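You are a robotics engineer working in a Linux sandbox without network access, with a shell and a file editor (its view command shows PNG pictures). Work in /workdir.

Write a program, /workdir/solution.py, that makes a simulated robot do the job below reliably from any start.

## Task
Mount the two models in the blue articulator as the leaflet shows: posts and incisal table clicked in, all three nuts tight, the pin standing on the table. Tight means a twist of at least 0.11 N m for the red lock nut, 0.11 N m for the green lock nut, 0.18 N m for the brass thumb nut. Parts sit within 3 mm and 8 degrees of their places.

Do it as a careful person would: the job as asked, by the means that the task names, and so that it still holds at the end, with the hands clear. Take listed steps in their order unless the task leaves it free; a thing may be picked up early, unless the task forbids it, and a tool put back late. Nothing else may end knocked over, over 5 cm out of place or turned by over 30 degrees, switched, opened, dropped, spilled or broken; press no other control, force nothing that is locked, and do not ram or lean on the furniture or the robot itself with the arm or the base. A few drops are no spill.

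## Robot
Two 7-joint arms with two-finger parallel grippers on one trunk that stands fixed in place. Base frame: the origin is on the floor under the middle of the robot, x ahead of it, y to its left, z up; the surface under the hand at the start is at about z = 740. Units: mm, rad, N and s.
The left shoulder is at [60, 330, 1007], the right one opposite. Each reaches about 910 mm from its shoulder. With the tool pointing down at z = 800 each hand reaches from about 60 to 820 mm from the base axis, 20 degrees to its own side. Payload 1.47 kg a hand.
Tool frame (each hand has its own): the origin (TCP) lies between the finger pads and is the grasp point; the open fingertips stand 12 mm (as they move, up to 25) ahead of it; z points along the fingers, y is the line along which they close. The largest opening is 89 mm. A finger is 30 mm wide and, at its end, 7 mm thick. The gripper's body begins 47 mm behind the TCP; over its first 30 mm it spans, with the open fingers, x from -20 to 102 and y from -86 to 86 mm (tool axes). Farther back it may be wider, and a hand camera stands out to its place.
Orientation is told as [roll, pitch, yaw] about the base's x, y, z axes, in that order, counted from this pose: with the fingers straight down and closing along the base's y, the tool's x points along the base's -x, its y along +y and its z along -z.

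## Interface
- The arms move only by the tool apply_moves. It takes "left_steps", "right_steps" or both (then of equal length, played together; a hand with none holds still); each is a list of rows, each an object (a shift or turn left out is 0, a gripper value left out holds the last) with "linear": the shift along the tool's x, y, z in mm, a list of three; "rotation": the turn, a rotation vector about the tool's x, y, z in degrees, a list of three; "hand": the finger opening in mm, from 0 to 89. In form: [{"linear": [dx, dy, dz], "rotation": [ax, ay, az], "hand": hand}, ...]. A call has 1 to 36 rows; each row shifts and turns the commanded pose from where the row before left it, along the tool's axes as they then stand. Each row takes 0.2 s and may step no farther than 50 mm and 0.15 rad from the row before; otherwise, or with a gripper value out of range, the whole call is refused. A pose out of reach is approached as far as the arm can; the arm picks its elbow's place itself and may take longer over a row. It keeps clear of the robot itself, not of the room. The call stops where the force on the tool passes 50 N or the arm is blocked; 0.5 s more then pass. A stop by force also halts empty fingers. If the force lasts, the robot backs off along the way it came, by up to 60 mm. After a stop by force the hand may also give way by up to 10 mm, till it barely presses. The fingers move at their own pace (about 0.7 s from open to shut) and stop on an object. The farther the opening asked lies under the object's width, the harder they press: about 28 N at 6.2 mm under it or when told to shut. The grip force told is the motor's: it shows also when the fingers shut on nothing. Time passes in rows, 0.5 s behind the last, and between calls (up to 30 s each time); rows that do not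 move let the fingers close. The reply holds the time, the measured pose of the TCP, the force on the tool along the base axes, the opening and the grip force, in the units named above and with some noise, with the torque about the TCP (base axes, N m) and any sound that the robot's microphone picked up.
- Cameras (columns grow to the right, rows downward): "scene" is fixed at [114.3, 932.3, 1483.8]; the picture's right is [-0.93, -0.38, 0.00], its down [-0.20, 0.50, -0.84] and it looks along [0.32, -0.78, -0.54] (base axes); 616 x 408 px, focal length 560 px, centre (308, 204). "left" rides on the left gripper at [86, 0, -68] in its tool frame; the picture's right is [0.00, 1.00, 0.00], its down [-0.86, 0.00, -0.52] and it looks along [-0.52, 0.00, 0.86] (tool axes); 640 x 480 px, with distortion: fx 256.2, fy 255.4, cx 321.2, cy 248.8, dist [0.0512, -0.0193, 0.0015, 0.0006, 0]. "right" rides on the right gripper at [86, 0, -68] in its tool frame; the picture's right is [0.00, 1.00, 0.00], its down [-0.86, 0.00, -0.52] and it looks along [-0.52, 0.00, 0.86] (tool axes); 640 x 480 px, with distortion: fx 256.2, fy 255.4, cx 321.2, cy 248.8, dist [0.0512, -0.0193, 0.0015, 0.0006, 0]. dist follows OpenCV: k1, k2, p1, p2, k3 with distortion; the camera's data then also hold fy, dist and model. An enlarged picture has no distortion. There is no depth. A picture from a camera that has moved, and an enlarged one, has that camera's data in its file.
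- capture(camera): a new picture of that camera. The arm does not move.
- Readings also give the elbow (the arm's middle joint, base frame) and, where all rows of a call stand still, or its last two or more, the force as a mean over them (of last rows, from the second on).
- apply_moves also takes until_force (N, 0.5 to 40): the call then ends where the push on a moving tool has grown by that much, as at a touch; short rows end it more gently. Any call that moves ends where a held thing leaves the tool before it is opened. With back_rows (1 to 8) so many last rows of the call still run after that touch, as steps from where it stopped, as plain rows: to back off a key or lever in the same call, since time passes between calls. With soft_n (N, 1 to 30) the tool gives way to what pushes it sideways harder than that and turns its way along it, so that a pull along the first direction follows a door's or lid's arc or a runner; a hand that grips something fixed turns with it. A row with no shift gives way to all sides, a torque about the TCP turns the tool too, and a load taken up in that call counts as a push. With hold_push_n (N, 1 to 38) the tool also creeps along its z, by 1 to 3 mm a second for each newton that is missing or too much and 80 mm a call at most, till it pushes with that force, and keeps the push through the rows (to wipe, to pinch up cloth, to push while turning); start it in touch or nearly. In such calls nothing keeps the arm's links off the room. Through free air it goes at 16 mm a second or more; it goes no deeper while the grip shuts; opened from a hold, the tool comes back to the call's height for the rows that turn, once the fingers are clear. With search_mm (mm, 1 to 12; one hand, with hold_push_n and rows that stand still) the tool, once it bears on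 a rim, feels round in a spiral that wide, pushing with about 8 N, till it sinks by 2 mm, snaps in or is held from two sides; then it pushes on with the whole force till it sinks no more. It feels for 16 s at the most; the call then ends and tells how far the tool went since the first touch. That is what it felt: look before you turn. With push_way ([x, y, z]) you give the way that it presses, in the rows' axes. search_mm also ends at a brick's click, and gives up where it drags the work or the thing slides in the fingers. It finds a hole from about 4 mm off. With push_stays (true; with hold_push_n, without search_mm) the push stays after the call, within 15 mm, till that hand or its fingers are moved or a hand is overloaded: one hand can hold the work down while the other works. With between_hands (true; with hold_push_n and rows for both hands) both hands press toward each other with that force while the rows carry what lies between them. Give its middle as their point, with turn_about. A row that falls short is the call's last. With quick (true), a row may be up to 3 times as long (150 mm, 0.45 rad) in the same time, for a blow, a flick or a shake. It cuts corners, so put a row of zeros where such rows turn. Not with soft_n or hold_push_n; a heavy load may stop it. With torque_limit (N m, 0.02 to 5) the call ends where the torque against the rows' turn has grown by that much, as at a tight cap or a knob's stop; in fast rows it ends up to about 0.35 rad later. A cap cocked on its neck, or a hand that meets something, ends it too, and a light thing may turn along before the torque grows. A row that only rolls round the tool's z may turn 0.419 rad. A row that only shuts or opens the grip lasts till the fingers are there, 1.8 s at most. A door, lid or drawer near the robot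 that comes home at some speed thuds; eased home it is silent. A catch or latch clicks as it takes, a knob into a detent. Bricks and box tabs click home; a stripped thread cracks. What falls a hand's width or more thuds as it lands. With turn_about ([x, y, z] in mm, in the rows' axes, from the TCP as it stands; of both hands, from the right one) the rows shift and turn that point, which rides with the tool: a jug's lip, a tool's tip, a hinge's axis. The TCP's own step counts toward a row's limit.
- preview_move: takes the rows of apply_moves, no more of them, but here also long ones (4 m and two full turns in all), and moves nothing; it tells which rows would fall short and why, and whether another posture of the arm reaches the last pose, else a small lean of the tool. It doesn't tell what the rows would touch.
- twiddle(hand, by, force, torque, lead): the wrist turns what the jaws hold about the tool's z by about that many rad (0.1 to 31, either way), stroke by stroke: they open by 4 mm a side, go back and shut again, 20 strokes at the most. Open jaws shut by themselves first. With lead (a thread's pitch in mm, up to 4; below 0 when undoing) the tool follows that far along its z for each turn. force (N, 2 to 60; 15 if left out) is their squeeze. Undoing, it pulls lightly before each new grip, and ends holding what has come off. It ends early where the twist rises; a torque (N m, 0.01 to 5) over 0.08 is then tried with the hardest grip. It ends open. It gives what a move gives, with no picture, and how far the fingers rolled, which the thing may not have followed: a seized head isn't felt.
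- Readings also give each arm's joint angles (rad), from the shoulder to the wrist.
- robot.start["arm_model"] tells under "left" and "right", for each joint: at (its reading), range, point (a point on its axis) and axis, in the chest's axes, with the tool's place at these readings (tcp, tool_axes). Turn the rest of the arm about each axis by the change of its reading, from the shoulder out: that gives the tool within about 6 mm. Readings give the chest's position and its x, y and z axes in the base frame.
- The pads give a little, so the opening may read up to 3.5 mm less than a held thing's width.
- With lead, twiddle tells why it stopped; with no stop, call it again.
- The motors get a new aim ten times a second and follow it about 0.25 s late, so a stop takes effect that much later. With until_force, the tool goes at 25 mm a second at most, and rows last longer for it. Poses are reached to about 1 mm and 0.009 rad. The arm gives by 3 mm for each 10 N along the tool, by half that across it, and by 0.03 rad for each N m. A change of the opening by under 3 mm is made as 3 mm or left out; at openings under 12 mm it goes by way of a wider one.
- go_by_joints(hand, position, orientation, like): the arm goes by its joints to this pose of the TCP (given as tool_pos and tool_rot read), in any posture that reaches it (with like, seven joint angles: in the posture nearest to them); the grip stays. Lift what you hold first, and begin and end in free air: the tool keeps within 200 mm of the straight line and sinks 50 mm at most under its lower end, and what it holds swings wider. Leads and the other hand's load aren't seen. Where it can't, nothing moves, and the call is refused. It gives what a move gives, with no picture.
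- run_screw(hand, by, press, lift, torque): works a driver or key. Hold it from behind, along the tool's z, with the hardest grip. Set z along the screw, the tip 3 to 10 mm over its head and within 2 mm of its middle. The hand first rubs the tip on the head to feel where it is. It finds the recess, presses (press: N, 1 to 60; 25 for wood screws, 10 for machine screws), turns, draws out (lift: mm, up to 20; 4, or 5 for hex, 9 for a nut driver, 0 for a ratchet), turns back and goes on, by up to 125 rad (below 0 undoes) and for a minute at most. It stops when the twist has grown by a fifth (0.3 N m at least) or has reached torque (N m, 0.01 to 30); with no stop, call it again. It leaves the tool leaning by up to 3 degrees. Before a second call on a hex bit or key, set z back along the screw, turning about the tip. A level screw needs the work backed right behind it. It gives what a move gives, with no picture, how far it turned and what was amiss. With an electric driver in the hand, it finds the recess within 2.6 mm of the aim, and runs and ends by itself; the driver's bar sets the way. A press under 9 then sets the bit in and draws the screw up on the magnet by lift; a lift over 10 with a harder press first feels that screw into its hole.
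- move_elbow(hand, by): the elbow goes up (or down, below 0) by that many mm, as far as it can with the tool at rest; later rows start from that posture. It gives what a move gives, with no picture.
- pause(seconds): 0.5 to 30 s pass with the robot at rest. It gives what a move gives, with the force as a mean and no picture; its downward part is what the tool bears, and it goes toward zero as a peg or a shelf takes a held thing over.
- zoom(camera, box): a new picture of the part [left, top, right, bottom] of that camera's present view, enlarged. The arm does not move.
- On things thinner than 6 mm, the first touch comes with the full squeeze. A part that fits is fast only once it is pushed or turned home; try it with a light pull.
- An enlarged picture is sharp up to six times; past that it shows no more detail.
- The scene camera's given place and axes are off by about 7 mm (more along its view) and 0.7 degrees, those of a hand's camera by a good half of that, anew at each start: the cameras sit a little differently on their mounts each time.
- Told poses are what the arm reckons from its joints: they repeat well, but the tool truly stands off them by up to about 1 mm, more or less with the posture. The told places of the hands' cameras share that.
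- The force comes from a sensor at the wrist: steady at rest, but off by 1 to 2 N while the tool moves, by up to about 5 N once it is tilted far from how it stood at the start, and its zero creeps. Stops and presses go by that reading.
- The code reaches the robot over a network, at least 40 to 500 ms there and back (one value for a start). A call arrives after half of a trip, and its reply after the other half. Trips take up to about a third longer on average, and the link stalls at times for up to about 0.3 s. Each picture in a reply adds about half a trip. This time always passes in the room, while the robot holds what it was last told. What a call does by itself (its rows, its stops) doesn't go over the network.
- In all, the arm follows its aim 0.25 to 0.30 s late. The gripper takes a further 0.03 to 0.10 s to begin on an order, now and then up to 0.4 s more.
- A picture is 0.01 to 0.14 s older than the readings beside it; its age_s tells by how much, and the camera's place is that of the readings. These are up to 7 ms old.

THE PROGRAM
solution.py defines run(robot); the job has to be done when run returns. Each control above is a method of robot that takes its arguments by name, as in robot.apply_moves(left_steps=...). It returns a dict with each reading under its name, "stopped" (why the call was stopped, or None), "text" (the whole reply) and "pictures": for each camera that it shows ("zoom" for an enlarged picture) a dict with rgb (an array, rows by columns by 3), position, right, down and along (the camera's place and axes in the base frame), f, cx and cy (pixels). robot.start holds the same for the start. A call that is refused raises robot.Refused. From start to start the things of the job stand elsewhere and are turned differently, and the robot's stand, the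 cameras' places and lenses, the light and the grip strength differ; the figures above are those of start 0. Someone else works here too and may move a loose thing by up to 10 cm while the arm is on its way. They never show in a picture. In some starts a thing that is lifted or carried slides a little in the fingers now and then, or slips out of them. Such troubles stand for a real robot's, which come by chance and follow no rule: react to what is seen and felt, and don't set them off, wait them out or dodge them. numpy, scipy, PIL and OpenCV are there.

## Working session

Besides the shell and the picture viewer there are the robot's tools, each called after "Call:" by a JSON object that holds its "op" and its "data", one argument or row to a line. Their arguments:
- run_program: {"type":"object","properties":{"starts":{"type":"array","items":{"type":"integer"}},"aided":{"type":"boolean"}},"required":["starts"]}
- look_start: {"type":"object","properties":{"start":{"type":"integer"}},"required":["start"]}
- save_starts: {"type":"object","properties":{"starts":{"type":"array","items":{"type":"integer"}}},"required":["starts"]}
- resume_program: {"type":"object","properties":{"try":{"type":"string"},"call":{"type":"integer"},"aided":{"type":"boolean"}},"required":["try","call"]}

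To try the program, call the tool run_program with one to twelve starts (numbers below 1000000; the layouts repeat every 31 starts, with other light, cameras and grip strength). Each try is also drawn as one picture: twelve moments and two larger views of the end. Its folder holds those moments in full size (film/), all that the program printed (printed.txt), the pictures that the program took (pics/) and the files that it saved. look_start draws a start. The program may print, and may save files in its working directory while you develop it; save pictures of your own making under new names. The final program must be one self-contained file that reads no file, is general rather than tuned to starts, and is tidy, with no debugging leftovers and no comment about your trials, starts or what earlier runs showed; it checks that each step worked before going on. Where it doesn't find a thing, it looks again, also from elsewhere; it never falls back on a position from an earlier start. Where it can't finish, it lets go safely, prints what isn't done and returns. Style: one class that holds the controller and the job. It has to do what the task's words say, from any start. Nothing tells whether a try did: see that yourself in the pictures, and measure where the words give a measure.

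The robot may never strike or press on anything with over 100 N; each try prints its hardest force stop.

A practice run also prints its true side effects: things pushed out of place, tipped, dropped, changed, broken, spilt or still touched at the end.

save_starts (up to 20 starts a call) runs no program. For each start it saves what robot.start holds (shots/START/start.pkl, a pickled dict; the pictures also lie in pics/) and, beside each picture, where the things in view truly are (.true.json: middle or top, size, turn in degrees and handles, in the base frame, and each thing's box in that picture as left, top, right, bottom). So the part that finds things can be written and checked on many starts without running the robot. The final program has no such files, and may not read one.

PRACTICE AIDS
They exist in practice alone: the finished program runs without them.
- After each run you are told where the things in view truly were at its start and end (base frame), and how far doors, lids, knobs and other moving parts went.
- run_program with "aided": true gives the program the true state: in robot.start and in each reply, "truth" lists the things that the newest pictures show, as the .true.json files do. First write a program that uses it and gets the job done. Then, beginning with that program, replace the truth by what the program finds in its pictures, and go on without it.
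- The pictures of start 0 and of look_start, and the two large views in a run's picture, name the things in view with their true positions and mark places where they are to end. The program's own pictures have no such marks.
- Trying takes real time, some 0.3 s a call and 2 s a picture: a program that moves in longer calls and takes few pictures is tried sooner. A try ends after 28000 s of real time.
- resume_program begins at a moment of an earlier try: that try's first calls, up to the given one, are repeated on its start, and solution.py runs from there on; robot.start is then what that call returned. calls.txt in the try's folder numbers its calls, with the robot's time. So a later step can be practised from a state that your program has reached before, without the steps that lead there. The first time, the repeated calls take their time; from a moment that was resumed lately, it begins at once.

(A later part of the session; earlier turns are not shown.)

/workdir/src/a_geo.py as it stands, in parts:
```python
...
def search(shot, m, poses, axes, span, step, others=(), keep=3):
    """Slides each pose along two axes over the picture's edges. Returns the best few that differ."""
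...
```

View /workdir/runs/020_start0/film.png

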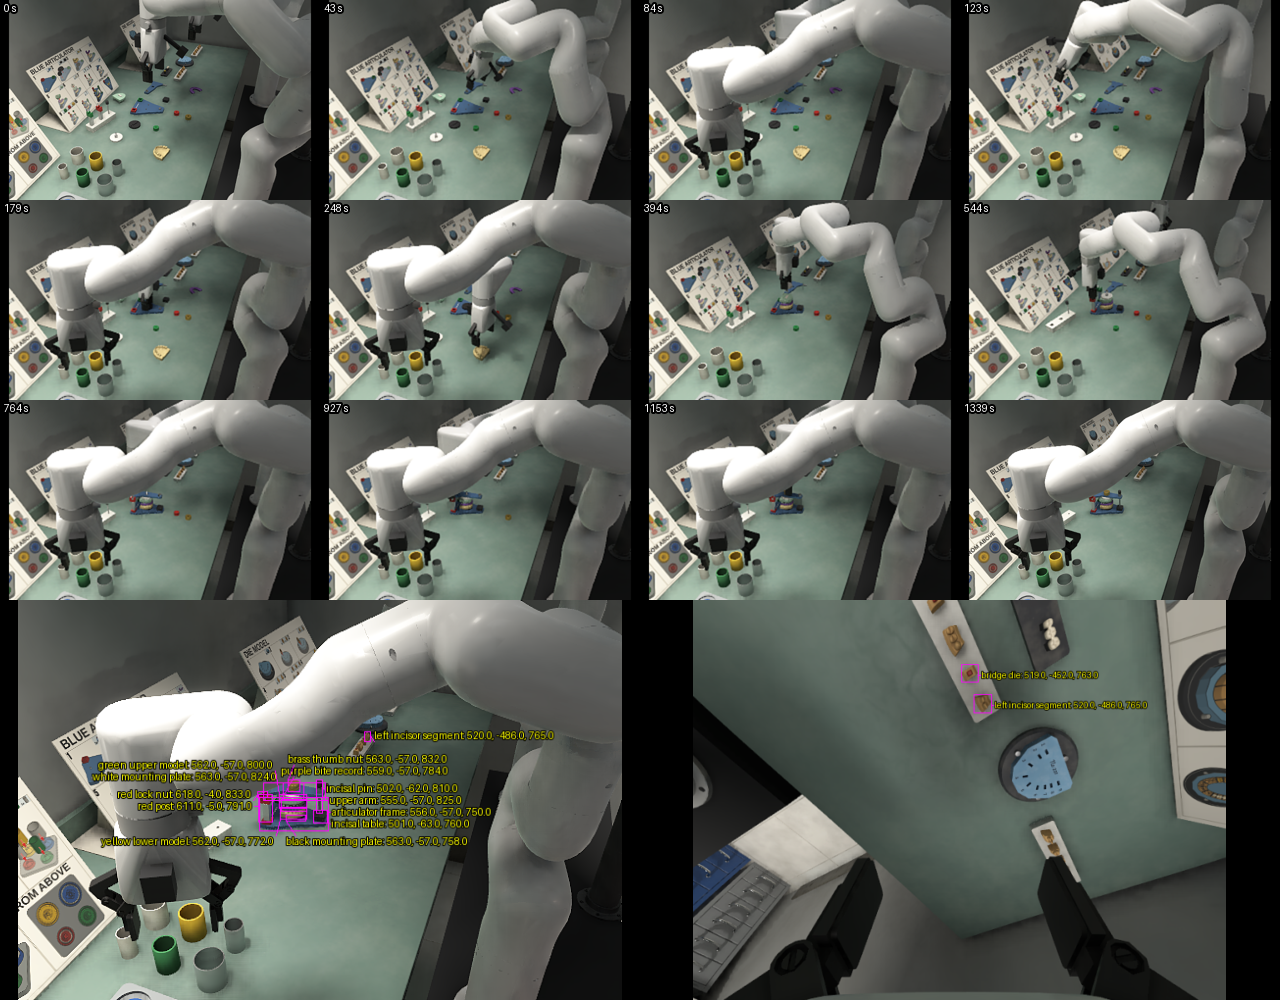

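```bash
cd /workdir; grep -v "measure frame" runs/020_start0/log.txt | cut -c1-190 | head -150
```

```text
CAL left True [-3.2 -1.5 -1.3] rpy[0. 0. 0.]
CAL right True [ 2.2 -5.2 -6.3] rpy[-0.1 -0.6  0.7]
  #48 measure black plate 0.74 [564.6  75.2 739.7] rpy[ 0.2  0.1 70. ] d=[ 0.2 -0.6 -0.3] err[-0.4 -0.8 -0.3] -0
  #49 measure incisal table 0.83 [ 505.5 -159.3  738.8] rpy[ 0.5 -0.  87.2] d=[-3.6  0.3 -1.2] err[-0.4 -2.3 -0.7] -1
  #50 measure lower model 0.52 [395.3 199.3 738.3] rpy[ 0.   0.1 79.4] d=[ 1.1  1.  -1.7] err[-0.8  0.1 -2.2] 0
  #51 measure white plate 0.72 [596.5 181.4 739.2] rpy[-0.1 -0.  34.9] d=[-0.5 -1.6 -0.8] err[ 0.5 -0.6 -0.8] -0
  #52 measure upper arm 0.14 [ 617.7 -236.8  741.2] rpy[ -0.1   0.5 175.9] d=[ 0.3 14.8  1.2] err[ 0.3 16.7  1.3] 4
  #53 measure upper arm 0.14 [547.5 -79.9 739.4] rpy[ 0.2 -0.1 66.4] d=[  1.8 -10.5  -0.6] err[-62.7 161.7  -0.6] -106
  #54 measure green nut 0.86 [466.3  69.  739.9] rpy[0.2 0.  0. ] d=[-1.7  0.  -0.1] err[-0.7 -1.  -0.1]
  #55 measure red nut 0.82 [420.  -67.8 741.6] rpy[-0.1 -0.   0. ] d=[-0.   1.2  1.6] err[-1.   0.2  1.6]
  #56 measure brass nut 0.86 [361.  -57.  741.1] rpy[ 0.  -0.1 -0. ] d=[1.  0.  1.1] err[-0.   0.   1.1]
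  #59 measure rack 0.88 [706.3 114.8 740.1] rpy[   0.1   -0.1 -104.9] d=[-0.2 -1.9  0.1]
  #60 measure bite record 0.65 [ 396.9 -304.5  741.4] rpy[ 0.2  0.1 51.1] d=[-0.8 -1.6  1.4] err[-1.1  0.1  1.4] -1
  #61 measure upper model 0.65 [721.3 -85.6 740.4] rpy[ -0.3  -0.3 -23.1] d=[-3.1  3.6  0.4] err[-1.2 -0.4  0.5] -0
  #62 measure upper arm 0.79 [ 615.7 -253.8  741.5] rpy[  0.1  -0.  172.4] d=[-0.5 -1.3  1.5] err[-1.2 -0.4  1.4] 0
  #66 measure bite record 0.72 [ 397.8 -304.1  737.8] rpy[ 0.1 -0.1 51.3] d=[-1.6  0.3 -2.2] err[-0.3  0.6 -2.2] -1
==== black plate: call 68 t=140.1
PICK black plate right lean 0 cost 6
  #70 measure black plate 0.77 [564.8  76.1 739.5] rpy[ 0.2  0.  69.9] d=[ 0.9  0.1 -0.5] err[-0.2  0.1 -0.5] -0
  #78 held black plate 0.64 change [-0.9  0.1 -0.1] rpy[ 0.5 -0.1 -0. ] w=52.1 err[-0.8 -0.2 -0.5] -0
   #82 t=173.9 r  until_force=5 [561.7, -57.7, 776.7] F [-0.3, 0.9, 0.7] w 52.1 | stopped in row 11 (right hand): TOUCH; 
   #83 t=176.7 r  hold_push_n=7.8 soft_n=1 [561.9, -57.4, 776.6] F [-1.2, -1.3, 8.4] w 52.1 | 
  offset [ 0.3  0.3 -0. ] rpy[ 0.3 -0.1  0.1] F[-1.2 -1.3  8.4] bias -0.2
  #89 measure black plate 0.76 [562.2 -57.8 751.7] rpy[  0.4  -0.1 -83.9] d=[ 0.4 -0.1 -0.3] err[-0.9 -0.8 -0.3] 0
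==== incisal table: call 89 t=184.0
PICK incisal table right lean 0 cost 6
  #91 measure incisal table 0.78 [ 505.5 -157.1  739.6] rpy[ 0.   0.  87.7] d=[ 2.2  0.2 -0.4] err[-0.5 -0.1  0.1] -0
  #98 held incisal table 0.84 change [ 0.2  0.3 -0.3] rpy[-0.5  0.  -0.1] w=27.9 err[-1.1 -0.4 -0.7] 0
   #102 t=205.5 r  until_force=5 [501.9, -63.8, 779.7] F [0.1, -0.2, 0.9] w 27.9 | stopped in row 9 (right hand): TOUCH; 
   #103 t=208.4 r  hold_push_n=8.1 soft_n=1 [501.8, -63.8, 779.6] F [0.0, -0.9, 7.2] w 27.9 | 
  offset [ 0.  -0.1  0.7] rpy[-0.6 -0.1  0.1] F[ 0.  -0.9  7.2] bias 0.1
   #112 t=225.4 r  until_force=5 [501.2, -63.3, 793.1] F [-0.3, -0.2, 0.9] w 7.8 | stopped in row 13 (right hand): TOUCH; 
  top felt incisal table [ 0.6 -0.5 -1.4] rpy[ 0.2 -0.2 -0.1]
   #113 t=228.2 r  hold_push_n=12.1 soft_n=2 [501.3, -63.5, 792.9] F [-1.4, -0.4, 13.3] w 7.8 | 
   #114 t=231.1 r  hold_push_n=22.1 soft_n=2 [501.2, -63.4, 792.7] F [-1.0, -0.1, 20.8] w 7.8 | 
   #115 t=233.9 r  hold_push_n=31.1 soft_n=2 [501.0, -63.3, 791.9] F [-0.6, -0.8, 30.3] w 7.8 | heard: snap
   #116 t=236.7 r  hold_push_n=1.1 soft_n=2 [495.7, -67.5, 792.1] F [-0.2, -0.2, 1.1] w 7.8 | 
  #121 measure incisal table 0.85 [500.6 -64.2 751.6] rpy[-1.7 -0.  96.3] d=[ 0.1  0.3 -0.4] err[-0.6 -0.3 -0.9] 0
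==== lower model: call 121 t=240.3
PICK lower model right lean 0 cost 5
  #124 measure lower model 0.47 [395.6 199.4 740. ] rpy[-0.   0.1 79.5] d=[ 0.1 -0.3  0. ] err[-0.4  0.2 -0.5] 0
  #132 held lower model 0.50 change [-0.4  0.1 -0.1] rpy[ 0.8  0.2 -0.3] w=62.0 err[-0.3 -0.6 -0.2] -0
   #136 t=273.8 r  until_force=5 [573.8, -55.7, 781.1] F [-0.1, 0.1, 1.0] w 62.0 | stopped in row 10 (right hand): TOUCH; 
   #137 t=276.6 r  hold_push_n=7.7 soft_n=1 [573.8, -55.7, 780.9] F [-0.7, 0.3, 7.2] w 62.0 | 
  offset [ 0.2  0.5 -0.5] rpy[0.6 0.1 0.2] F[-0.7  0.3  7.2] bias -0.3
  #143 measure lower model 0.60 [562.7 -57.  760.4] rpy[ -0.7   0.4 -83.9] d=[-0.   0.6 -0.1] err[-0.1 -0.2 -0.1] 0
==== bite record: call 143 t=284.1
PICK bite record right lean 0 cost 6
  #145 measure bite record 0.61 [ 398.2 -304.7  740.3] rpy[-0.2 -0.  51.2] d=[-0.2 -0.7  0.3] err[ 0.2 -0.   0.3] -1
  #152 held bite record 0.58 change [ 0.4 -0.7  0. ] rpy[-0.2 -0.1  0. ] w=63.9 err[-0.8  0.4  0. ] -0
   #156 t=312.4 r  until_force=5 [574.9, -55.4, 801.0] F [0.0, 0.0, 0.9] w 63.9 | stopped in row 10 (right hand): TOUCH; 
   #157 t=315.2 r  hold_push_n=8.4 soft_n=1 [575.2, -55.2, 800.8] F [-1.1, -1.0, 9.2] w 63.9 | 
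  offset [-0.5  1.  -0.5] rpy[ 0.4 -0.1 -0. ] F[-1.1 -1.   9.2] bias 0.4
  #163 measure bite record 0.63 [563.1 -56.7 780.3] rpy[ -0.3  -0.3 -84. ] d=[-0.4  0.9  0. ] err[ 0.3 -0.   0.4] 0
==== upper model: call 163 t=322.7
PICK upper model right lean 4 cost 11
  #165 measure upper model 0.65 [722.  -84.9 740.2] rpy[ -0.1  -0.1 -23.4] d=[0.4 0.9 0.2] err[-0.4  0.2  0.2] -0
  #172 held upper model 0.66 change [-0.  -0.3 -0.4] rpy[ 0.2 -0.3  0.3] w=62.0 err[-0.9 -0.4 -0.4] 0
   #176 t=346.7 r  until_force=5 [575.5, -56.1, 818.2] F [0.1, 0.6, 0.7] w 62.0 | stopped in row 10 (right hand): TOUCH; 
   #177 t=349.5 r  hold_push_n=7.8 soft_n=1 [575.7, -55.6, 817.9] F [-0.2, -0.2, 6.5] w 62.0 | 
  offset [-0.2  0.8 -0.4] rpy[-0.2 -0.3 -0.2] F[-0.2 -0.2  6.5] bias -0.2
  #183 measure upper model 0.64 [563.6 -56.9 786. ] rpy[ -0.1  -0.6 -84.2] d=[-0.   1.3  0.3] err[-0.4  0.1 -0. ] -0
==== white plate: call 183 t=356.8
PICK white plate left lean 0 cost 6
  #186 measure white plate 0.76 [596.6 181.9 739.9] rpy[ 0.   0.  35.1] d=[ 0.4  0.4 -0.1] err[ 0.6 -0.1 -0.1] 0
  #194 held white plate 0.65 change [ 0.4  0.4 -0.1] rpy[-0.   0.  -0.8] w=52.1 err[-0.6 -0.1  0.4] -1
   #198 t=386.1 l  until_force=5 [563.0, -58.9, 837.5] F [0.5, 0.5, 0.1] w 52.1 | stopped in row 8 (left hand): TOUCH; 
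   #199 t=388.9 l  hold_push_n=7.5 soft_n=1 [563.1, -59.2, 837.5] F [0.5, 0.5, 6.7] w 52.1 | 
  offset [-0.5 -0.8  4.2] rpy[-0.3  0.   0.1] F[0.5 0.5 6.7] bias -0.5
  #202 held white plate 0.59 change [-0. -0.  0.] rpy[ 0.2 -0.1 -0. ] w=52.1 err[-0.7 -0.6 -0.2] -1
   #206 t=401.6 l  until_force=5 [564.1, -57.1, 833.1] F [0.2, 0.5, -0.1] w 52.1 | stopped in row 12 (left hand): TOUCH; 
   #207 t=404.4 l  hold_push_n=7.4 soft_n=1 [564.2, -57.3, 833.0] F [0.2, 0.5, 6.7] w 52.1 | 
  offset [-0.7  0.3 -0.3] rpy[ 0.1 -0.2  0.3] F[0.2 0.5 6.7] bias -0.6
  #213 measure white plate 0.75 [562.6 -57.9 808.5] rpy[   0.    -0.1 -173.1] d=[-0.7  0.5 -0.6] err[-0.4 -0.9 -0.5] -0
==== green post: call 213 t=411.6
PICK green post left lean 4 cost 19
  #215 measure green post 0.79 [720.2 165.2 746.6] rpy[   0.2   -0.1 -104.8] d=[-0.3  0.6  0.2] err[ 0.1 -0.4  0.6] 0
  #223 held green post 0.60 change [-0.1  1.1 -0.2] rpy[ 0.7 -0.2  0.5] w=13.9 err[ 0.3 -0.5  0.4] 1
   #227 t=439.1 l  until_force=5 [617.7, -97.4, 817.7] F [0.7, 1.0, 0.3] w 13.9 | stopped in row 19 (left hand): TOUCH; 
   #228 t=442.0 l  hold_push_n=7.3 soft_n=1 [618.0, -97.4, 817.6] F [0.5, 1.5, 6.7] w 13.9 | 
  offset [0.1 1.  1.7] rpy[ 0. -0.  0.] F[0.5 1.5 6.7] bias -0.7
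   #239 t=468.4 r  until_force=5 [618.3, -97.5, 851.4] F [0.2, 0.1, 0.6] w 8.1 | stopped in row 14 (right hand): TOUCH; 
  top felt green post [ 1.4  0.2 -0.8] rpy[0.  0.2 0.1]
   #240 t=471.2 r  hold_push_n=12.2 soft_n=2 [619.8, -96.6, 851.3] F [-1.5, -0.6, 12.0] w 8.1 | 
   #241 t=474.0 r  hold_push_n=22.2 soft_n=2 [620.6, -95.8, 851.4] F [-1.1, -1.0, 21.5] w 8.4 | 
   #242 t=476.8 r  hold_push_n=31.2 soft_n=2 [619.1, -96.9, 850.1] F [-1.4, -1.5, 31.7] w 8.4 | heard: snap
   #243 t=479.6 r  hold_push_n=1.2 soft_n=2 [613.9, -99.1, 850.6] F [1.4, 0.9, 1.4] w 8.4 | 
  #248 measure green post 0.72 [617.1 -97.8 744.7] rpy[  0.   -0.4 -83.7] d=[0.6 0.2 0.7] err[ 0.1 -0.2  0.6] -1
==== red post: call 248 t=483.2
PICK red post left lean 0 cost 17
  #253 measure red post 0.79 [707.2 114.9 746.4] rpy[   0.4   -0.1 -104.8] d=[-0.3  0.9 -0. ] err[-0.1 -0.7  0.4] 0
  #260 held red post 0.58 change [ 0.1 -1.8  0.2] rpy[-1.2 -0.2  0.1] w=13.9 err[-0.  -0.3  0.5] 0 tilt 1
   #264 t=514.9 l  until_force=5 [608.3, -5.9, 829.6] F [0.7, 0.6, -0.7] w 13.9 | stopped in row 9 (left hand): TOUCH; 
   #265 t=517.7 l  hold_push_n=7.5 soft_n=1 [608.3, -6.3, 816.5] F [0.4, 0.3, 5.6] w 13.9 | 
  offset [ 0.2 -0.2  1.6] rpy[0.2 0.1 0.2] F[0.4 0.3 5.6] bias -0.5
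   #274 t=535.2 l  until_force=5 [607.1, -6.5, 851.9] F [0.6, 0.8, 0.8] w 7.8 | stopped in row 14 (left hand): TOUCH; 
  top felt red post [ 0.2  0.5 -1.3] rpy[-0.1  0.3  0.1]
   #275 t=538.0 l  hold_push_n=11.9 soft_n=2 [608.2, -6.7, 851.6] F [-1.3, 1.4, 12.2] w 7.8 | 
   #276 t=540.9 l  hold_push_n=21.9 soft_n=2 [607.9, -6.9, 851.4] F [-0.9, 1.4, 21.8] w 8.1 | 
   #277 t=543.7 l  hold_push_n=30.9 soft_n=2 [607.5, -6.6, 850.4] F [-1.0, 1.4, 30.1] w 8.1 | heard: snap
   #278 t=546.5 l  hold_push_n=1.0 soft_n=2 [603.9, -4.8, 851.1] F [2.3, -1.0, 1.2] w 8.1 | 
  #283 measure red post 0.76 [607.2  -5.5 744.8] rpy[  0.1  -0.1 -83.5] d=[-0.2  0.3  0.8] err[ 0.1 -0.1  0.8] -1
==== upper arm: call 283 t=550.1
PICK upper arm right lean 0 cost 8
  #287 measure upper arm 0.75 [ 616.5 -253.8  739.7] rpy[ -0.   -0.  172.2] d=[-0.7 -0.1 -0.3] err[-0.4 -0.4 -0.3] 0
  #294 held upper arm 0.76 change [-0.   0.7  0.6] rpy[-0.1 -0.2 -0.4] w=34.1 err[-0.2 -0.3  0.2] -1
   #298 t=587.8 r  until_force=5 [566.8, -56.9, 842.4] F [-0.4, -0.1, -0.1] w 34.1 | stopped in row 20 (right hand): TOUCH; 
   #299 t=590.6 r  hold_push_n=7.2 soft_n=1 [566.7, -56.8, 842.2] F [-0.3, -0.7, 6.4] w 34.1 | 
  offset [0.3 0.7 0.5] rpy[ 0.4 -0.1 -0.2] F[-0.3 -0.7  6.4] bias -0.8
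  #305 measure upper arm 0.68 [563.2 -57.  817. ] rpy[  0.2   0.  -83.9] d=[0.1 0.8 0.5] err[-0.3  0.1 -0.1] 0
==== green nut: call 305 t=598.1
PICK green nut right lean 0 cost 6
  #307 measure green nut 0.77 [466.9  69.7 740.1] rpy[ 0. -0. -0.] d=[0.6 0.7 0.1] err[-0.1 -0.3  0.1]
  #314 held green nut 0.95 change [-0.1 -0.5  0.3] rpy[ 0.1 -0.1 -0. ] w=24.8 err[0.5 0.2 0.2]
   #318 t=623.5 r  until_force=5 [628.0, -97.1, 860.3] F [-0.1, -0.2, 0.5] w 24.8 | stopped in row 13 (right hand): TOUCH; 
   #319 t=626.3 r  hold_push_n=3.3 soft_n=1 [628.0, -97.0, 860.3] F [-0.2, -0.4, 4.0] w 24.8 | 
  offset [-0.  -0.1  5.1] rpy[0.1 0.2 0. ] F[-0.2 -0.4  4. ] bias 0.3
   #324 t=638.6 r  hold_push_n=3.3 soft_n=1 [627.4, -95.9, 859.8] F [0.0, -0.4, 4.1] w 24.5 | 
   #325 t=701.8 r twiddle by=31 force=15 torque=0.08 lead=0.8 [626.8, -96.5, 858.5] F [0.4, 0.0, 0.5] w 37.5 | fingers rolled: 18.85 / strokes: 7
   #326 t=764.0 r twiddle by=31 force=15 torque=0.08 lead=0.8 [627.2, -96.4, 858.6] F [0.4, 0.1, 0.1] w 37.5 | fingers rolled: 15.708 / strokes: 6
   #327 t=788.6 r twiddle by=31 force=15 torque=0.08 lead=0.8 [627.7, -96.6, 857.8] F [0.3, 0.1, 0.4] w 37.5 | fingers rolled: 2.304 / strokes: 3 / stopped: the twist at the wrist rose to th
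   #331 t=796.3 r  hold_push_n=8.3 soft_n=2 [628.0, -96.4, 858.1] F [-0.6, 0.0, 9.3] w 24.8 | 
   #332 t=800.6 r  hold_push_n=8 torque_limit=0.2 [627.9, -96.6, 858.0] F [0.8, 0.7, 0.5] w 24.8 | stopped in row 11 (right hand): the torque grew by the amount asked; the commanded pose is 
   #341 t=817.3 r  until_force=5 [627.7, -96.3, 864.8] F [0.2, -0.1, 1.0] w 7.1 | stopped in row 14 (right hand): TOUCH; 
  top felt green nut [ 0.4 -0.4 -0. ] rpy[ 0.1 -0.2 -0.3]
  #345 measure green nut 0.73 [627.9 -96.4 827. ] rpy[  0.2  -0.  -84.2] d=[-0.1  0.6  1.2] err[-0.1 -0.4  1. ]
==== red nut: call 345 t=821.0
PICK red nut right lean 0 cost 8
  #347 measure red nut 0.79 [420.4 -67.8 740.3] rpy[ 0.  0. -0.] d=[ 0.4 -0.1  0.3] err[-0.6  0.2  0.3]
  #354 held red nut 0.93 change [-0.1  0.   0.2] rpy[0.1 0.1 0. ] w=24.5 err[-0.1  0.4 -0.2]
   #358 t=850.0 r  until_force=5 [617.9, -5.3, 858.6] F [0.6, 0.9, 1.0] w 24.5 | stopped in row 13 (right hand): TOUCH; 
   #359 t=852.8 r  hold_push_n=3.1 soft_n=1 [617.9, -5.3, 858.5] F [0.1, 1.1, 2.5] w 24.5 | 
  offset [ 0.4 -0.1  4.8] rpy[ 0.2 -0.1 -0.1] F[0.1 1.1 2.5] bias 0.1
   #364 t=863.7 r  hold_push_n=3.1 soft_n=1 [617.8, -4.7, 858.1] F [0.9, 0.8, 3.1] w 24.8 | 
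   #365 t=927.1 r twiddle by=31 force=15 torque=0.08 lead=0.8 [618.0, -4.6, 857.4] F [0.1, 0.4, 0.3] w 37.5 | fingers rolled: 19.024 / strokes: 7
   #366 t=987.6 r twiddle by=31 force=15 torque=0.08 lead=0.8 [617.8, -4.2, 856.8] F [0.4, 0.3, 0.5] w 37.5 | fingers rolled: 15.533 / strokes: 6
   #367 t=1012.1 r twiddle by=31 force=15 torque=0.08 lead=0.8 [618.2, -4.5, 856.5] F [0.2, 0.0, 0.3] w 37.5 | fingers rolled: 2.304 / strokes: 3 / stopped: the twist at the wrist rose to th
   #371 t=1019.7 r  hold_push_n=8.1 soft_n=2 [618.1, -4.5, 856.6] F [0.6, 0.0, 7.0] w 24.8 | 
   #372 t=1022.8 r  hold_push_n=8 torque_limit=0.2 [618.1, -4.5, 856.5] F [0.3, 0.3, 0.5] w 24.8 | stopped in row 8 (right hand): the torque grew by the amount asked; the commanded pose is n
   #381 t=1039.0 r  until_force=5 [618.1, -4.3, 864.8] F [0.2, -0.1, 1.3] w 7.8 | stopped in row 14 (right hand): TOUCH; 
  top felt red nut [-0.  -0.5 -0. ] rpy[ 0.1  0.  -0.2]
  #385 measure red nut 0.73 [618.4  -4.6 826.7] rpy[  0.1  -0.1 -54.5] d=[-0.1  0.4  0.9] err[ 0.4 -0.6  0.7]
==== brass nut: call 385 t=1042.7
PICK brass nut right lean 0 cost 6
  #387 measure brass nut 0.79 [361.4 -56.7 740.4] rpy[-0.  0.  0.] d=[0.4 0.3 0.4] err[0.4 0.3 0.4]
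  #394 held brass nut 0.96 change [-0.3 -1.1  0.3] rpy[0.  0.2 0. ] w=27.6 err[-0.3 -0.5  0.2]
   #398 t=1074.7 r  until_force=5 [563.4, -57.2, 859.4] F [0.0, 0.1, 0.4] w 27.6 | stopped in row 12 (right hand): TOUCH; 
   #399 t=1077.5 r  hold_push_n=2.9 soft_n=1 [563.1, -57.3, 859.4] F [1.0, 0.4, 2.7] w 27.6 | 
  offset [-0.7  0.3  6.4] rpy[0.  0.2 0. ] F[1.  0.4 2.7] bias -0.1
   #404 t=1088.8 r  hold_push_n=2.9 soft_n=1 [563.0, -56.2, 858.6] F [-0.6, -1.3, 4.9] w 27.9 | 
```

Call:
{"op": "run_program", "data": {
  "starts": [1,2,3,14],
  "aided": true
}}

```text
start 1: the program ran to its end; ended at 1296 s after 499 calls; force stops 0; side effects: none; picture: runs/021_start1/film.png
truly, at the start (base frame, mm): articulator frame middle [698.0, -184.0, 750.0], turned -94.0 degrees; incisal pin middle [809.0, 18.0, 789.0], turned -62.0 degrees; black mounting plate middle [509.0, -201.0, 746.0], turned 110.0 degrees; white mounting plate middle [594.0, -74.0, 755.0], turned 8.0 degrees; yellow lower model middle [473.0, 47.0, 752.0], turned -131.0 degrees; purple bite record middle [656.0, -465.0, 744.0], turned 171.0 degrees; green upper model middle [668.0, 62.0, 754.0], turned 28.0 degrees; upper arm middle [754.0, -354.0, 748.0], turned -91.0 degrees; red post middle [789.0, 60.0, 793.0], turned -62.0 degrees; red lock nut middle [595.0, -294.0, 747.0], turned 19.0 degrees; green post middle [765.0, 106.0, 793.0], turned -62.0 degrees; green lock nut middle [489.0, -350.0, 747.0], turned 19.0 degrees; incisal table middle [521.0, -479.0, 747.0], turned -144.0 degrees; brass thumb nut middle [488.0, -127.0, 747.0], turned -92.0 degrees; premolar die middle [619.0, -534.0, 763.0], turned -90.0 degrees; three-tooth segment middle [620.0, -568.0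, 765.0], turned -90.0 degrees
truly, at the end (base frame, mm): articulator frame middle [655.0, -189.0, 750.0], turned -96.0 degrees; incisal pin middle [599.0, -183.0, 810.0], turned -37.0 degrees; black mounting plate middle [661.0, -190.0, 758.0], turned -97.0 degrees; white mounting plate middle [661.0, -189.0, 824.0], turned -100.0 degrees; yellow lower model middle [660.0, -189.0, 772.0], turned -98.0 degrees; purple bite record middle [657.0, -189.0, 784.0], turned -100.0 degrees; green upper model middle [661.0, -189.0, 800.0], turned -101.0 degrees; upper arm middle [653.0, -189.0, 825.0], turned -96.0 degrees; red post middle [719.0, -150.0, 791.0], turned -96.0 degrees; red lock nut middle [726.0, -151.0, 833.0], turned 172.0 degrees; green post middle [709.0, -241.0, 791.0], turned -96.0 degrees; green lock nut middle [716.0, -242.0, 833.0], turned 166.0 degrees; incisal table middle [600.0, -183.0, 760.0], turned 85.0 degrees; brass thumb nut middle [661.0, -189.0, 832.0], turned 136.0 degrees; premolar die middle [619.0, -534.0, 763.0], turned -90.0 degrees; three-tooth segment middle [620.0, -568.0, 765.0], turned -90.0 degrees
All parts are mounted.
t=1295.9 real=1760 calls=499; #72 shift [-45. -10.] []; #158 held lower model score 0.48 changed 1.2 mm 3.2 deg; #189 aside upper model; #302 search red post; #332 held upper arm score 0.74 changed 3.0 mm 0.2 deg

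start 2: the program ran to its end; ended at 1407 s after 517 calls; force stops 0; side effects: none; picture: runs/021_start2/film.png
truly, at the start (base frame, mm): articulator frame middle [666.0, 51.0, 750.0], turned -92.0 degrees; incisal pin middle [774.0, 187.0, 789.0], turned -62.0 degrees; black mounting plate middle [479.0, 59.0, 746.0], turned -13.0 degrees; white mounting plate middle [607.0, 155.0, 755.0], turned 88.0 degrees; yellow lower model middle [552.0, 254.0, 752.0], turned -61.0 degrees; purple bite record middle [418.0, -98.0, 744.0], turned -87.0 degrees; green upper model middle [805.0, -41.0, 754.0], turned -56.0 degrees; upper arm middle [720.0, -205.0, 748.0], turned 91.0 degrees; red post middle [755.0, 229.0, 793.0], turned -62.0 degrees; red lock nut middle [550.0, 83.0, 747.0], turned 86.0 degrees; green post middle [731.0, 276.0, 793.0], turned -62.0 degrees; green lock nut middle [832.0, -172.0, 747.0], turned 140.0 degrees; incisal table middle [558.0, -124.0, 747.0], turned -20.0 degrees; brass thumb nut middle [657.0, -97.0, 747.0], turned 117.0 degrees; premolar die middle [619.0, -334.0, 763.0], turned -90.0 degrees; three-tooth segment middle [620.0, -368.0, 765.0], turned -90.0 degrees
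truly, at the end (base frame, mm): articulator frame middle [610.0, 21.0, 750.0], turned -91.0 degrees; incisal pin middle [555.0, 23.0, 810.0], turned -31.0 degrees; black mounting plate middle [617.0, 21.0, 758.0], turned -92.0 degrees; white mounting plate middle [617.0, 21.0, 824.0], turned -96.0 degrees; yellow lower model middle [615.0, 21.0, 772.0], turned -92.0 degrees; purple bite record middle [612.0, 21.0, 784.0], turned -93.0 degrees; green upper model middle [615.0, 21.0, 800.0], turned -96.0 degrees; upper arm middle [608.0, 21.0, 825.0], turned -91.0 degrees; red post middle [670.0, 66.0, 791.0], turned -91.0 degrees; red lock nut middle [678.0, 66.0, 833.0], turned -66.0 degrees; green post middle [669.0, -26.0, 791.0], turned -91.0 degrees; incisal table middle [555.0, 22.0, 760.0], turned 89.0 degrees; brass thumb nut middle [617.0, 21.0, 832.0], turned 161.0 degrees; large steel ring middle [599.0, 475.0, 767.0], turned -90.0 degrees; left incisor segment middle [619.0, -436.0, 765.0], turned -90.0 degrees; small steel ring middle [599.0, 395.0, 767.0], turned -90.0 degrees
All parts are mounted.
t=1407.3 real=1925 calls=517; #76 shift [-60. -30.] []; #190 aside upper model; #269 search green post; #345 aside green nut

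start 3: the program ran to its end; ended at 1346 s after 506 calls; force stops 0; side effects: none; picture: runs/021_start3/film.png
truly, at the start (base frame, mm): articulator frame middle [716.0, -276.0, 750.0], turned -91.0 degrees; incisal pin middle [750.0, -85.0, 789.0], turned -87.0 degrees; black mounting plate middle [407.0, -75.0, 746.0], turned -46.0 degrees; white mounting plate middle [627.0, 122.0, 755.0], turned 72.0 degrees; yellow lower model middle [636.0, 29.0, 752.0], turned -94.0 degrees; purple bite record middle [494.0, -80.0, 744.0], turned -86.0 degrees; green upper model middle [606.0, -113.0, 754.0], turned -100.0 degrees; upper arm middle [775.0, -438.0, 748.0], turned -135.0 degrees; red post middle [750.0, -39.0, 793.0], turned -87.0 degrees; red lock nut middle [457.0, -278.0, 747.0], turned 30.0 degrees; green post middle [747.0, 13.0, 793.0], turned -87.0 degrees; green lock nut middle [536.0, -310.0, 747.0], turned 133.0 degrees; incisal table middle [437.0, -345.0, 747.0], turned -41.0 degrees; brass thumb nut middle [602.0, -221.0, 747.0], turned 154.0 degrees; premolar die middle [619.0, -534.0, 763.0], turned -90.0 degrees; three-tooth segment middle [620.0, -568.0, 765.0], turned -90.0 degrees
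truly, at the end (base frame, mm): articulator frame middle [674.0, -275.0, 750.0], turned -92.0 degrees; incisal pin middle [619.0, -272.0, 810.0], turned -123.0 degrees; black mounting plate middle [680.0, -275.0, 758.0], turned -93.0 degrees; white mounting plate middle [680.0, -275.0, 824.0], turned 82.0 degrees; yellow lower model middle [679.0, -276.0, 772.0], turned -94.0 degrees; purple bite record middle [676.0, -276.0, 784.0], turned -95.0 degrees; green upper model middle [679.0, -275.0, 800.0], turned -96.0 degrees; upper arm middle [672.0, -275.0, 825.0], turned -93.0 degrees; red post middle [735.0, -231.0, 791.0], turned -92.0 degrees; red lock nut middle [742.0, -231.0, 833.0], turned -2.0 degrees; green post middle [731.0, -323.0, 791.0], turned -92.0 degrees; green lock nut middle [739.0, -323.0, 833.0], turned -110.0 degrees; incisal table middle [618.0, -273.0, 760.0], turned -92.0 degrees; brass thumb nut middle [680.0, -275.0, 832.0], turned 115.0 degrees; premolar die middle [619.0, -534.0, 763.0], turned -90.0 degrees; three-tooth segment middle [620.0, -568.0, 765.0], turned -90.0 degrees
All parts are mounted.
t=1345.8 real=1788 calls=506; #70 shift [-45.   0.] []; #141 fly short 143 mm; #141 survey ['lower model']; #144 set_in failed lower model; #144 aside lower model; #170 held lower model score 0.48 changed 1.3 mm 4.4 deg; #223 aside white plate; #254 held white plate score 0.64 changed 2.5 mm 3.5 deg; #340 held upper arm score 0.73 changed 5.9 mm 1.4 deg; #484 pick failed pin

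start 14: the program ran to its end; ended at 1580 s after 601 calls; force stops 0; side effects: none; picture: runs/021_start14/film.png
truly, at the start (base frame, mm): articulator frame middle [662.0, -14.0, 750.0], turned -94.0 degrees; incisal pin middle [697.0, 188.0, 789.0], turned -99.0 degrees; black mounting plate middle [559.0, 142.0, 746.0], turned 49.0 degrees; white mounting plate middle [495.0, -131.0, 755.0], turned -9.0 degrees; yellow lower model middle [439.0, 78.0, 752.0], turned -86.0 degrees; purple bite record middle [466.0, -241.0, 744.0], turned 81.0 degrees; green upper model middle [660.0, 107.0, 754.0], turned -98.0 degrees; upper arm middle [636.0, -259.0, 748.0], turned 129.0 degrees; red post middle [707.0, 233.0, 793.0], turned -99.0 degrees; red lock nut middle [525.0, -14.0, 747.0], turned -7.0 degrees; green post middle [714.0, 285.0, 793.0], turned -99.0 degrees; green lock nut middle [801.0, -234.0, 747.0], turned -142.0 degrees; incisal table middle [823.0, -115.0, 747.0], turned -106.0 degrees; brass thumb nut middle [635.0, -129.0, 747.0], turned -111.0 degrees; small steel ring middle [599.0, 345.0, 767.0], turned -90.0 degrees; large steel ring middle [599.0, 425.0, 767.0], turned -90.0 degrees
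truly, at the end (base frame, mm): articulator frame middle [616.0, -32.0, 750.0], turned -73.0 degrees; incisal pin middle [563.0, -48.0, 810.0], turned 167.0 degrees; black mounting plate middle [622.0, -30.0, 758.0], turned -73.0 degrees; white mounting plate middle [622.0, -29.0, 824.0], turned -78.0 degrees; yellow lower model middle [621.0, -30.0, 772.0], turned -74.0 degrees; purple bite record middle [618.0, -31.0, 784.0], turned -76.0 degrees; green upper model middle [621.0, -30.0, 800.0], turned -78.0 degrees; upper arm middle [614.0, -31.0, 825.0], turned -73.0 degrees; red post middle [659.0, 29.0, 791.0], turned -73.0 degrees; red lock nut middle [666.0, 31.0, 833.0], turned 134.0 degrees; green post middle [686.0, -59.0, 791.0], turned -73.0 degrees; green lock nut middle [693.0, -57.0, 833.0], turned 148.0 degrees; incisal table middle [563.0, -49.0, 760.0], turned -73.0 degrees; brass thumb nut middle [622.0, -29.0, 832.0], turned -14.0 degrees; left incisor segment middle [620.0, -486.0, 765.0], turned -90.0 degrees; large steel ring middle [599.0, 425.0, 767.0], turned -90.0 degrees
All parts are mounted.
t=1579.5 real=2178 calls=601; #70 shift [-50. -20.] []; #101 aside incisal table; #158 held lower model score 0.52 changed 1.2 mm 6.7 deg; #194 aside upper model; #238 pick failed white plate; #241 survey ['white plate']; #247 pick failed white plate; #261 held white plate score 0.70 changed 1.6 mm 3.7 deg; #319 held red post score 0.28 changed 6.0 mm 4.1 deg; #324 search red post; #330 held red post score 0.30 changed 0.6 mm 0.5 deg; #335 search red post; #340 held red post score 0.34 changed 7.0 mm 2.6 deg; #345 search red post; #350 held red post score 0.76 changed 11.2 mm 10.4 deg; #373 aside upper arm; #414 search upper arm; #422 aside green nut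; #547 search brass nut
```

```bash
cd /workdir
cat > dev/lg.py <<'E'
import sys,re
# lg.py RUN START from to [all]
f=f'/workdir/runs/{int(sys.argv[1]):03d}_start{sys.argv[2]}/'+('all.txt' if len(sys.argv)>5 else 'log.txt'); n=0
for l in open(f):
    m=re.search(r'#(\d+)',l)
    if m: n=int(m.group(1))
    if int(sys.argv[3])<=n<=int(sys.argv[4]): print(re.sub(r'  +',' ',l.rstrip())[:230])
E
python3 dev/lg.py 21 3 130 172; echo; python3 dev/lg.py 21 3 480 490; echo ------; python3 dev/lg.py 21 14 230 262; python3 dev/lg.py 21 14 308 362
```

```text
 #130 measure frame 0.84 [ 679.8 -275.9 740. ] rpy[ 0.1 -0.1 -92.4] d=[ 0.2 -0.1 -0. ] err[ 0.3 -0.6 0.5] -0
 #131 measure frame 0.83 [ 679.8 -275.9 740.1] rpy[ 0.1 -0.1 -92.4] d=[ 0. -0. 0.1] err[ 0.2 -0.7 0.6] -0
 #132 measure incisal table 0.85 [ 617.6 -273.4 751.4] rpy[ 0.2 -2. -2.1] d=[-0.2 -0.1 -0.6] err[-0.6 -0.5 -1.1] -0
==== lower model: call 132 t=245.3
PICK lower model right lean 16 cost 26
 #135 measure lower model 0.56 [637.4 28.7 740.1] rpy[ -0. 0. -93.9] d=[-0.6 -0.3 0.1] err[ 0.4 -0.3 -0.4] 0
 #141 t=261.5 r [676.6, -136.2, 824.3] F [0.4, -0.7, -0.1] w 19.4 | stopped in row 5 (right hand): the held thing left the tool; the commanded pose is now the measured one
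!! fly short 143 mm
!! survey ['lower model']
 #144 measure lower model 0.48 [661.4 -38.1 739.6] rpy[ -0.1 0.1 -83.4] d=[-0.9 -1.6 -0.4] err[ 2.5 1.8 -0.9] -0
!! set_in failed lower model
!! aside lower model
PICK lower model right lean 0 cost 9
 #146 measure lower model 0.47 [659.4 -39.3 739.3] rpy[ -0.1 -0. -83.6] d=[ 0.9 -2.1 -0.7] err[ 0.4 0.6 -1.2] -1
 #153 held lower model 0.47 change [ 0.1 0.3 -0.7] rpy[-0.7 0.8 0.6] w=62.3 err[ 0.1 -0. -0.7] 1 tilt 1
 #156 t=294.1 r until_force=4 [399.2, -180.3, 762.9] F [0.3, -0.2, -0.4] w 62.3 | stopped in row 7 (right hand): TOUCH;
PICK lower model right lean 0 cost 13
 #162 measure lower model 0.52 [ 410.1 -179.9 740. ] rpy[-0.1 0.1 89.7] d=[ 0.2 -0.4 0. ] err[ 0.1 0.1 -0.5] -0
!! held lower model score 0.48 changed 1.3 mm 4.4 deg
 #170 held lower model 0.48 change [ 0.7 1.1 -0.4] rpy[ 4.4 -0.3 -0.2] w=61.9 err[ 0.1 -0.5 -0.6] 0
 #171 measure frame 0.72 [ 679.8 -275.6 739.9] rpy[ 0.1 0.1 -92.4] d=[-0.3 0.1 -0.1] err[ 0.3 -0.4 0.4] -0

 #481 measure frame 0.66 [ 680.7 -275.4 739.6] rpy[ 0.1 0. -92.6] d=[-0.1 0.3 -0.4] err[ 0.1 -0.1 0.1] -1
 #482 measure brass nut 0.81 [ 680.7 -277.5 825.4] rpy[ 0.4 -0.3 -32.6] d=[ 1.2 -1.7 0.9] err[ 0.7 -0.5 0.4]
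==== pin: call 482 t=1300.2
PICK pin right lean 8 cost 14
 #484 measure pin 0.79 [750.5 -85.3 746.7] rpy[ -0.7 -1.8 -86.4] d=[-1.1 -0.1 0.3] err[1. 0.1 0.7] tilt 3
!! pick failed pin
PICK pin right lean 12 cost 16
 #486 measure pin 0.88 [750. -85.7 746.7] rpy[ -1.4 -2.4 -86.4] d=[ 0.3 -0.5 -0. ] err[0.9 0.1 0.7] tilt 3
------
 #230 measure upper model 0.75 [623.6 -31.3 785.6] rpy[ 0.1 0.3 -72.9] d=[-0.5 0.6 -0.1] err[ 0.7 0.4 -0.4] 0
==== white plate: call 230 t=404.5
PICK white plate left lean 0 cost 5
 #232 measure white plate 0.73 [ 495.5 -130.1 740.4] rpy[ 0.1 0. -8. ] d=[-0.8 1.2 0.4] err[0.5 0.9 0.4] 1
!! pick failed white plate
PICK white plate left lean 0 cost 5
 #240 measure white plate 0.01 [ 489.9 -131.9 740. ] rpy[ -0. 0. -11.1] d=[-5.3 -2.5 -0. ] err[-80.1 29.1 -0. ] -3
 #241 measure white plate 0.02 [ 513.5 -146.9 740. ] rpy[-0. -0. -8.] d=[ 20.2 -14.1 0. ] err[-56.5 14.1 0. ] 0
!! survey ['white plate']
 #247 measure white plate 0.72 [ 569.8 -159.9 739.6] rpy[ 0.1 0.1 -8.3] d=[-0.2 -0.9 -0.4] err[-0.2 1.1 -0.4] -0
!! pick failed white plate
PICK white plate right lean 0 cost 5
 #249 measure white plate 0.78 [ 569.5 -160.3 740. ] rpy[ 0. -0. -7.8] d=[-0.3 -0.4 0. ] err[-0.5 0.7 0. ] 0
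REFUSED go_by_joints it found no way there; nothing moved
!! held white plate score 0.70 changed 1.6 mm 3.7 deg
 #261 held white plate 0.70 change [ 1.1 -0.6 -0.9] rpy[ 0.7 -3.1 2. ] w=51.2 err[-0.8 0.7 0.7] -0 tilt 3
 #262 measure frame 0.67 [622.5 -32. 740.6] rpy[ -0.2 0. -73.6] d=[-0.1 -0.7 0.6] err[0.3 0.1 1.2] 0
 #308 measure green post 0.80 [683.5 -62.2 744.9] rpy[ 0.1 -0. -73.7] d=[0.4 0.3 0.9] err[-0.5 0.7 0.9] 0
==== red post: call 308 t=546.1
PICK red post left lean 0 cost 16
 #312 measure red post 0.83 [704.3 234.7 746.2] rpy[ 0.1 0.1 -97.9] d=[-1.3 1.5 -0.2] err[0.3 0.3 0.2] 0
!! held red post score 0.28 changed 6.0 mm 4.1 deg
 #319 held red post 0.28 change [ 1. 2. -5.5] rpy[-3.8 -1.4 0.4] w=14.1 err[-2.7 -0.2 12.9] 0 tilt 15
 #320 measure frame 0.75 [623.7 -32.3 740. ] rpy[ 0.1 -0. -73.1] d=[ 0.9 1.3 -0. ] err[ 1.5 -0.2 0.5] 1
 #323 t=573.3 l until_force=5 [653.4, 23.8, 849.2] F [0.2, -0.2, 0.2] w 14.1 | stopped in row 5 (left hand): TOUCH;
 #324 t=576.0 l hold_push_n=13.0 soft_n=1 [654.7, 23.3, 848.9] F [0.1, 0.6, 13.3] w 14.1 |
 offset [ 1.4 1. 27.1] rpy[-0.2 -0.5 -0.5] F[ 0.1 0.6 13.3] bias 5.0
!! search red post
 #325 t=592.9 l hold_push_n=15.0 search_mm=4 [650.8, 22.1, 847.6] F [0.9, -2.1, 7.5] w 14.1 | the left tool went since the first touch: [-3.8, -1.6, -1.3]
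 #326 t=595.6 l hold_push_n=13.0 soft_n=1 [652.5, 21.3, 847.6] F [0.4, -0.7, 12.6] w 14.1 |
 offset [ 1.8 -2.1 25.8] rpy[-0.4 0.2 -0.2] F[ 0.4 -0.7 12.6] bias 5.0
!! held red post score 0.30 changed 0.6 mm 0.5 deg
 #330 held red post 0.30 change [ 0.1 0.6 -0.2] rpy[-0.5 -0. -0.1] w=14.1 err[-3.6 -0.9 9.7] -0 tilt 10
 #331 measure frame 0.73 [623.5 -32.3 739.9] rpy[ 0.2 0.1 -72.9] d=[-0.1 -0.3 -0.1] err[ 1.2 -0.2 0.3] 0
 #334 t=604.2 l until_force=5 [651.9, 23.3, 847.3] F [0.2, 0.0, 1.1] w 14.1 | stopped in row 5 (left hand): TOUCH;
 #335 t=607.0 l hold_push_n=10.7 soft_n=1 [653.3, 22.7, 847.0] F [-0.1, 0.6, 10.4] w 14.1 |
 offset [ 1.1 1.1 25. ] rpy[-0.1 0.1 -0. ] F[-0.1 0.6 10.4] bias 2.7
!! search red post
 #336 t=621.9 l hold_push_n=12.7 search_mm=4 [657.2, 25.8, 840.9] F [-0.2, 0.4, 0.5] w 14.1 | the left tool went since the first touch: [3.9, 3.1, -6.1] / stopped in row 10 (left hand): it sank and bears again, or is held from two
 #337 t=624.6 l hold_push_n=10.7 soft_n=1 [657.1, 25.4, 840.9] F [-1.9, 1.2, 10.9] w 14.1 |
 offset [ 0.6 6.3 19. ] rpy[ 0.5 -0.6 -0.8] F[-1.9 1.2 10.9] bias 2.7
!! held red post score 0.34 changed 7.0 mm 2.6 deg
 #340 held red post 0.34 change [ 1.1 3.8 -5.7] rpy[-2.5 -0.4 0.6] w=14.1 err[3.4 0.1 3.1] 1 tilt 12
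 #341 measure frame 0.75 [622.9 -31.4 740. ] rpy[ 0.2 0.1 -72.1] d=[-1. -0.2 0. ] err[ 0.7 -0.4 0.5] 1
 #344 t=632.7 l until_force=5 [642.6, 22.5, 846.7] F [-0.4, 0.4, 0.3] w 14.1 | stopped in row 7 (left hand): TOUCH;
 #345 t=635.5 l hold_push_n=7.5 soft_n=1 [643.0, 22.2, 846.6] F [-0.4, 0.1, 6.7] w 14.1 |
 offset [ 1. 0.1 19.5] rpy[ 0.3 -0. -0.1] F[-0.4 0.1 6.7] bias -0.5
!! search red post
 #346 t=652.6 l hold_push_n=9.5 search_mm=4 [644.0, 22.9, 845.4] F [-3.5, -0.3, 8.0] w 14.1 | the left tool went since the first touch: [0.9, 0.6, -1.4]
 #347 t=655.3 l hold_push_n=7.5 soft_n=1 [642.8, 22.6, 845.4] F [-1.9, -0.4, 6.2] w 14.1 |
 offset [ 0.4 1. 18.5] rpy[ 1. -0.1 0.6] F[-1.9 -0.4 6.2] bias -0.5
!! held red post score 0.76 changed 11.2 mm 10.4 deg
 #350 held red post 0.76 change [ -1.9 -11. 0.5] rpy[-10.3 1.7 0.3] w=14.1 err[0.9 0.2 1.2] 1 tilt 10
 #351 measure frame 0.77 [622.9 -31.7 739.6] rpy[ 0.2 0. -72.1] d=[ 0.3 -0.1 -0.4] err[ 0.7 -0.7 0. ] 1
 #354 t=665.6 l until_force=5 [639.8, 21.9, 827.1] F [-0.3, 0.1, 0.4] w 14.1 | stopped in row 18 (left hand): TOUCH;
 #355 t=668.3 l hold_push_n=7.5 soft_n=1 [639.3, 21.3, 826.8] F [-1.7, 1.1, 7.5] w 14.1 |
 offset [0.4 0.3 2.1] rpy[ 0.5 0.4 -0.1] F[-1.7 1.1 7.5] bias -0.5
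```

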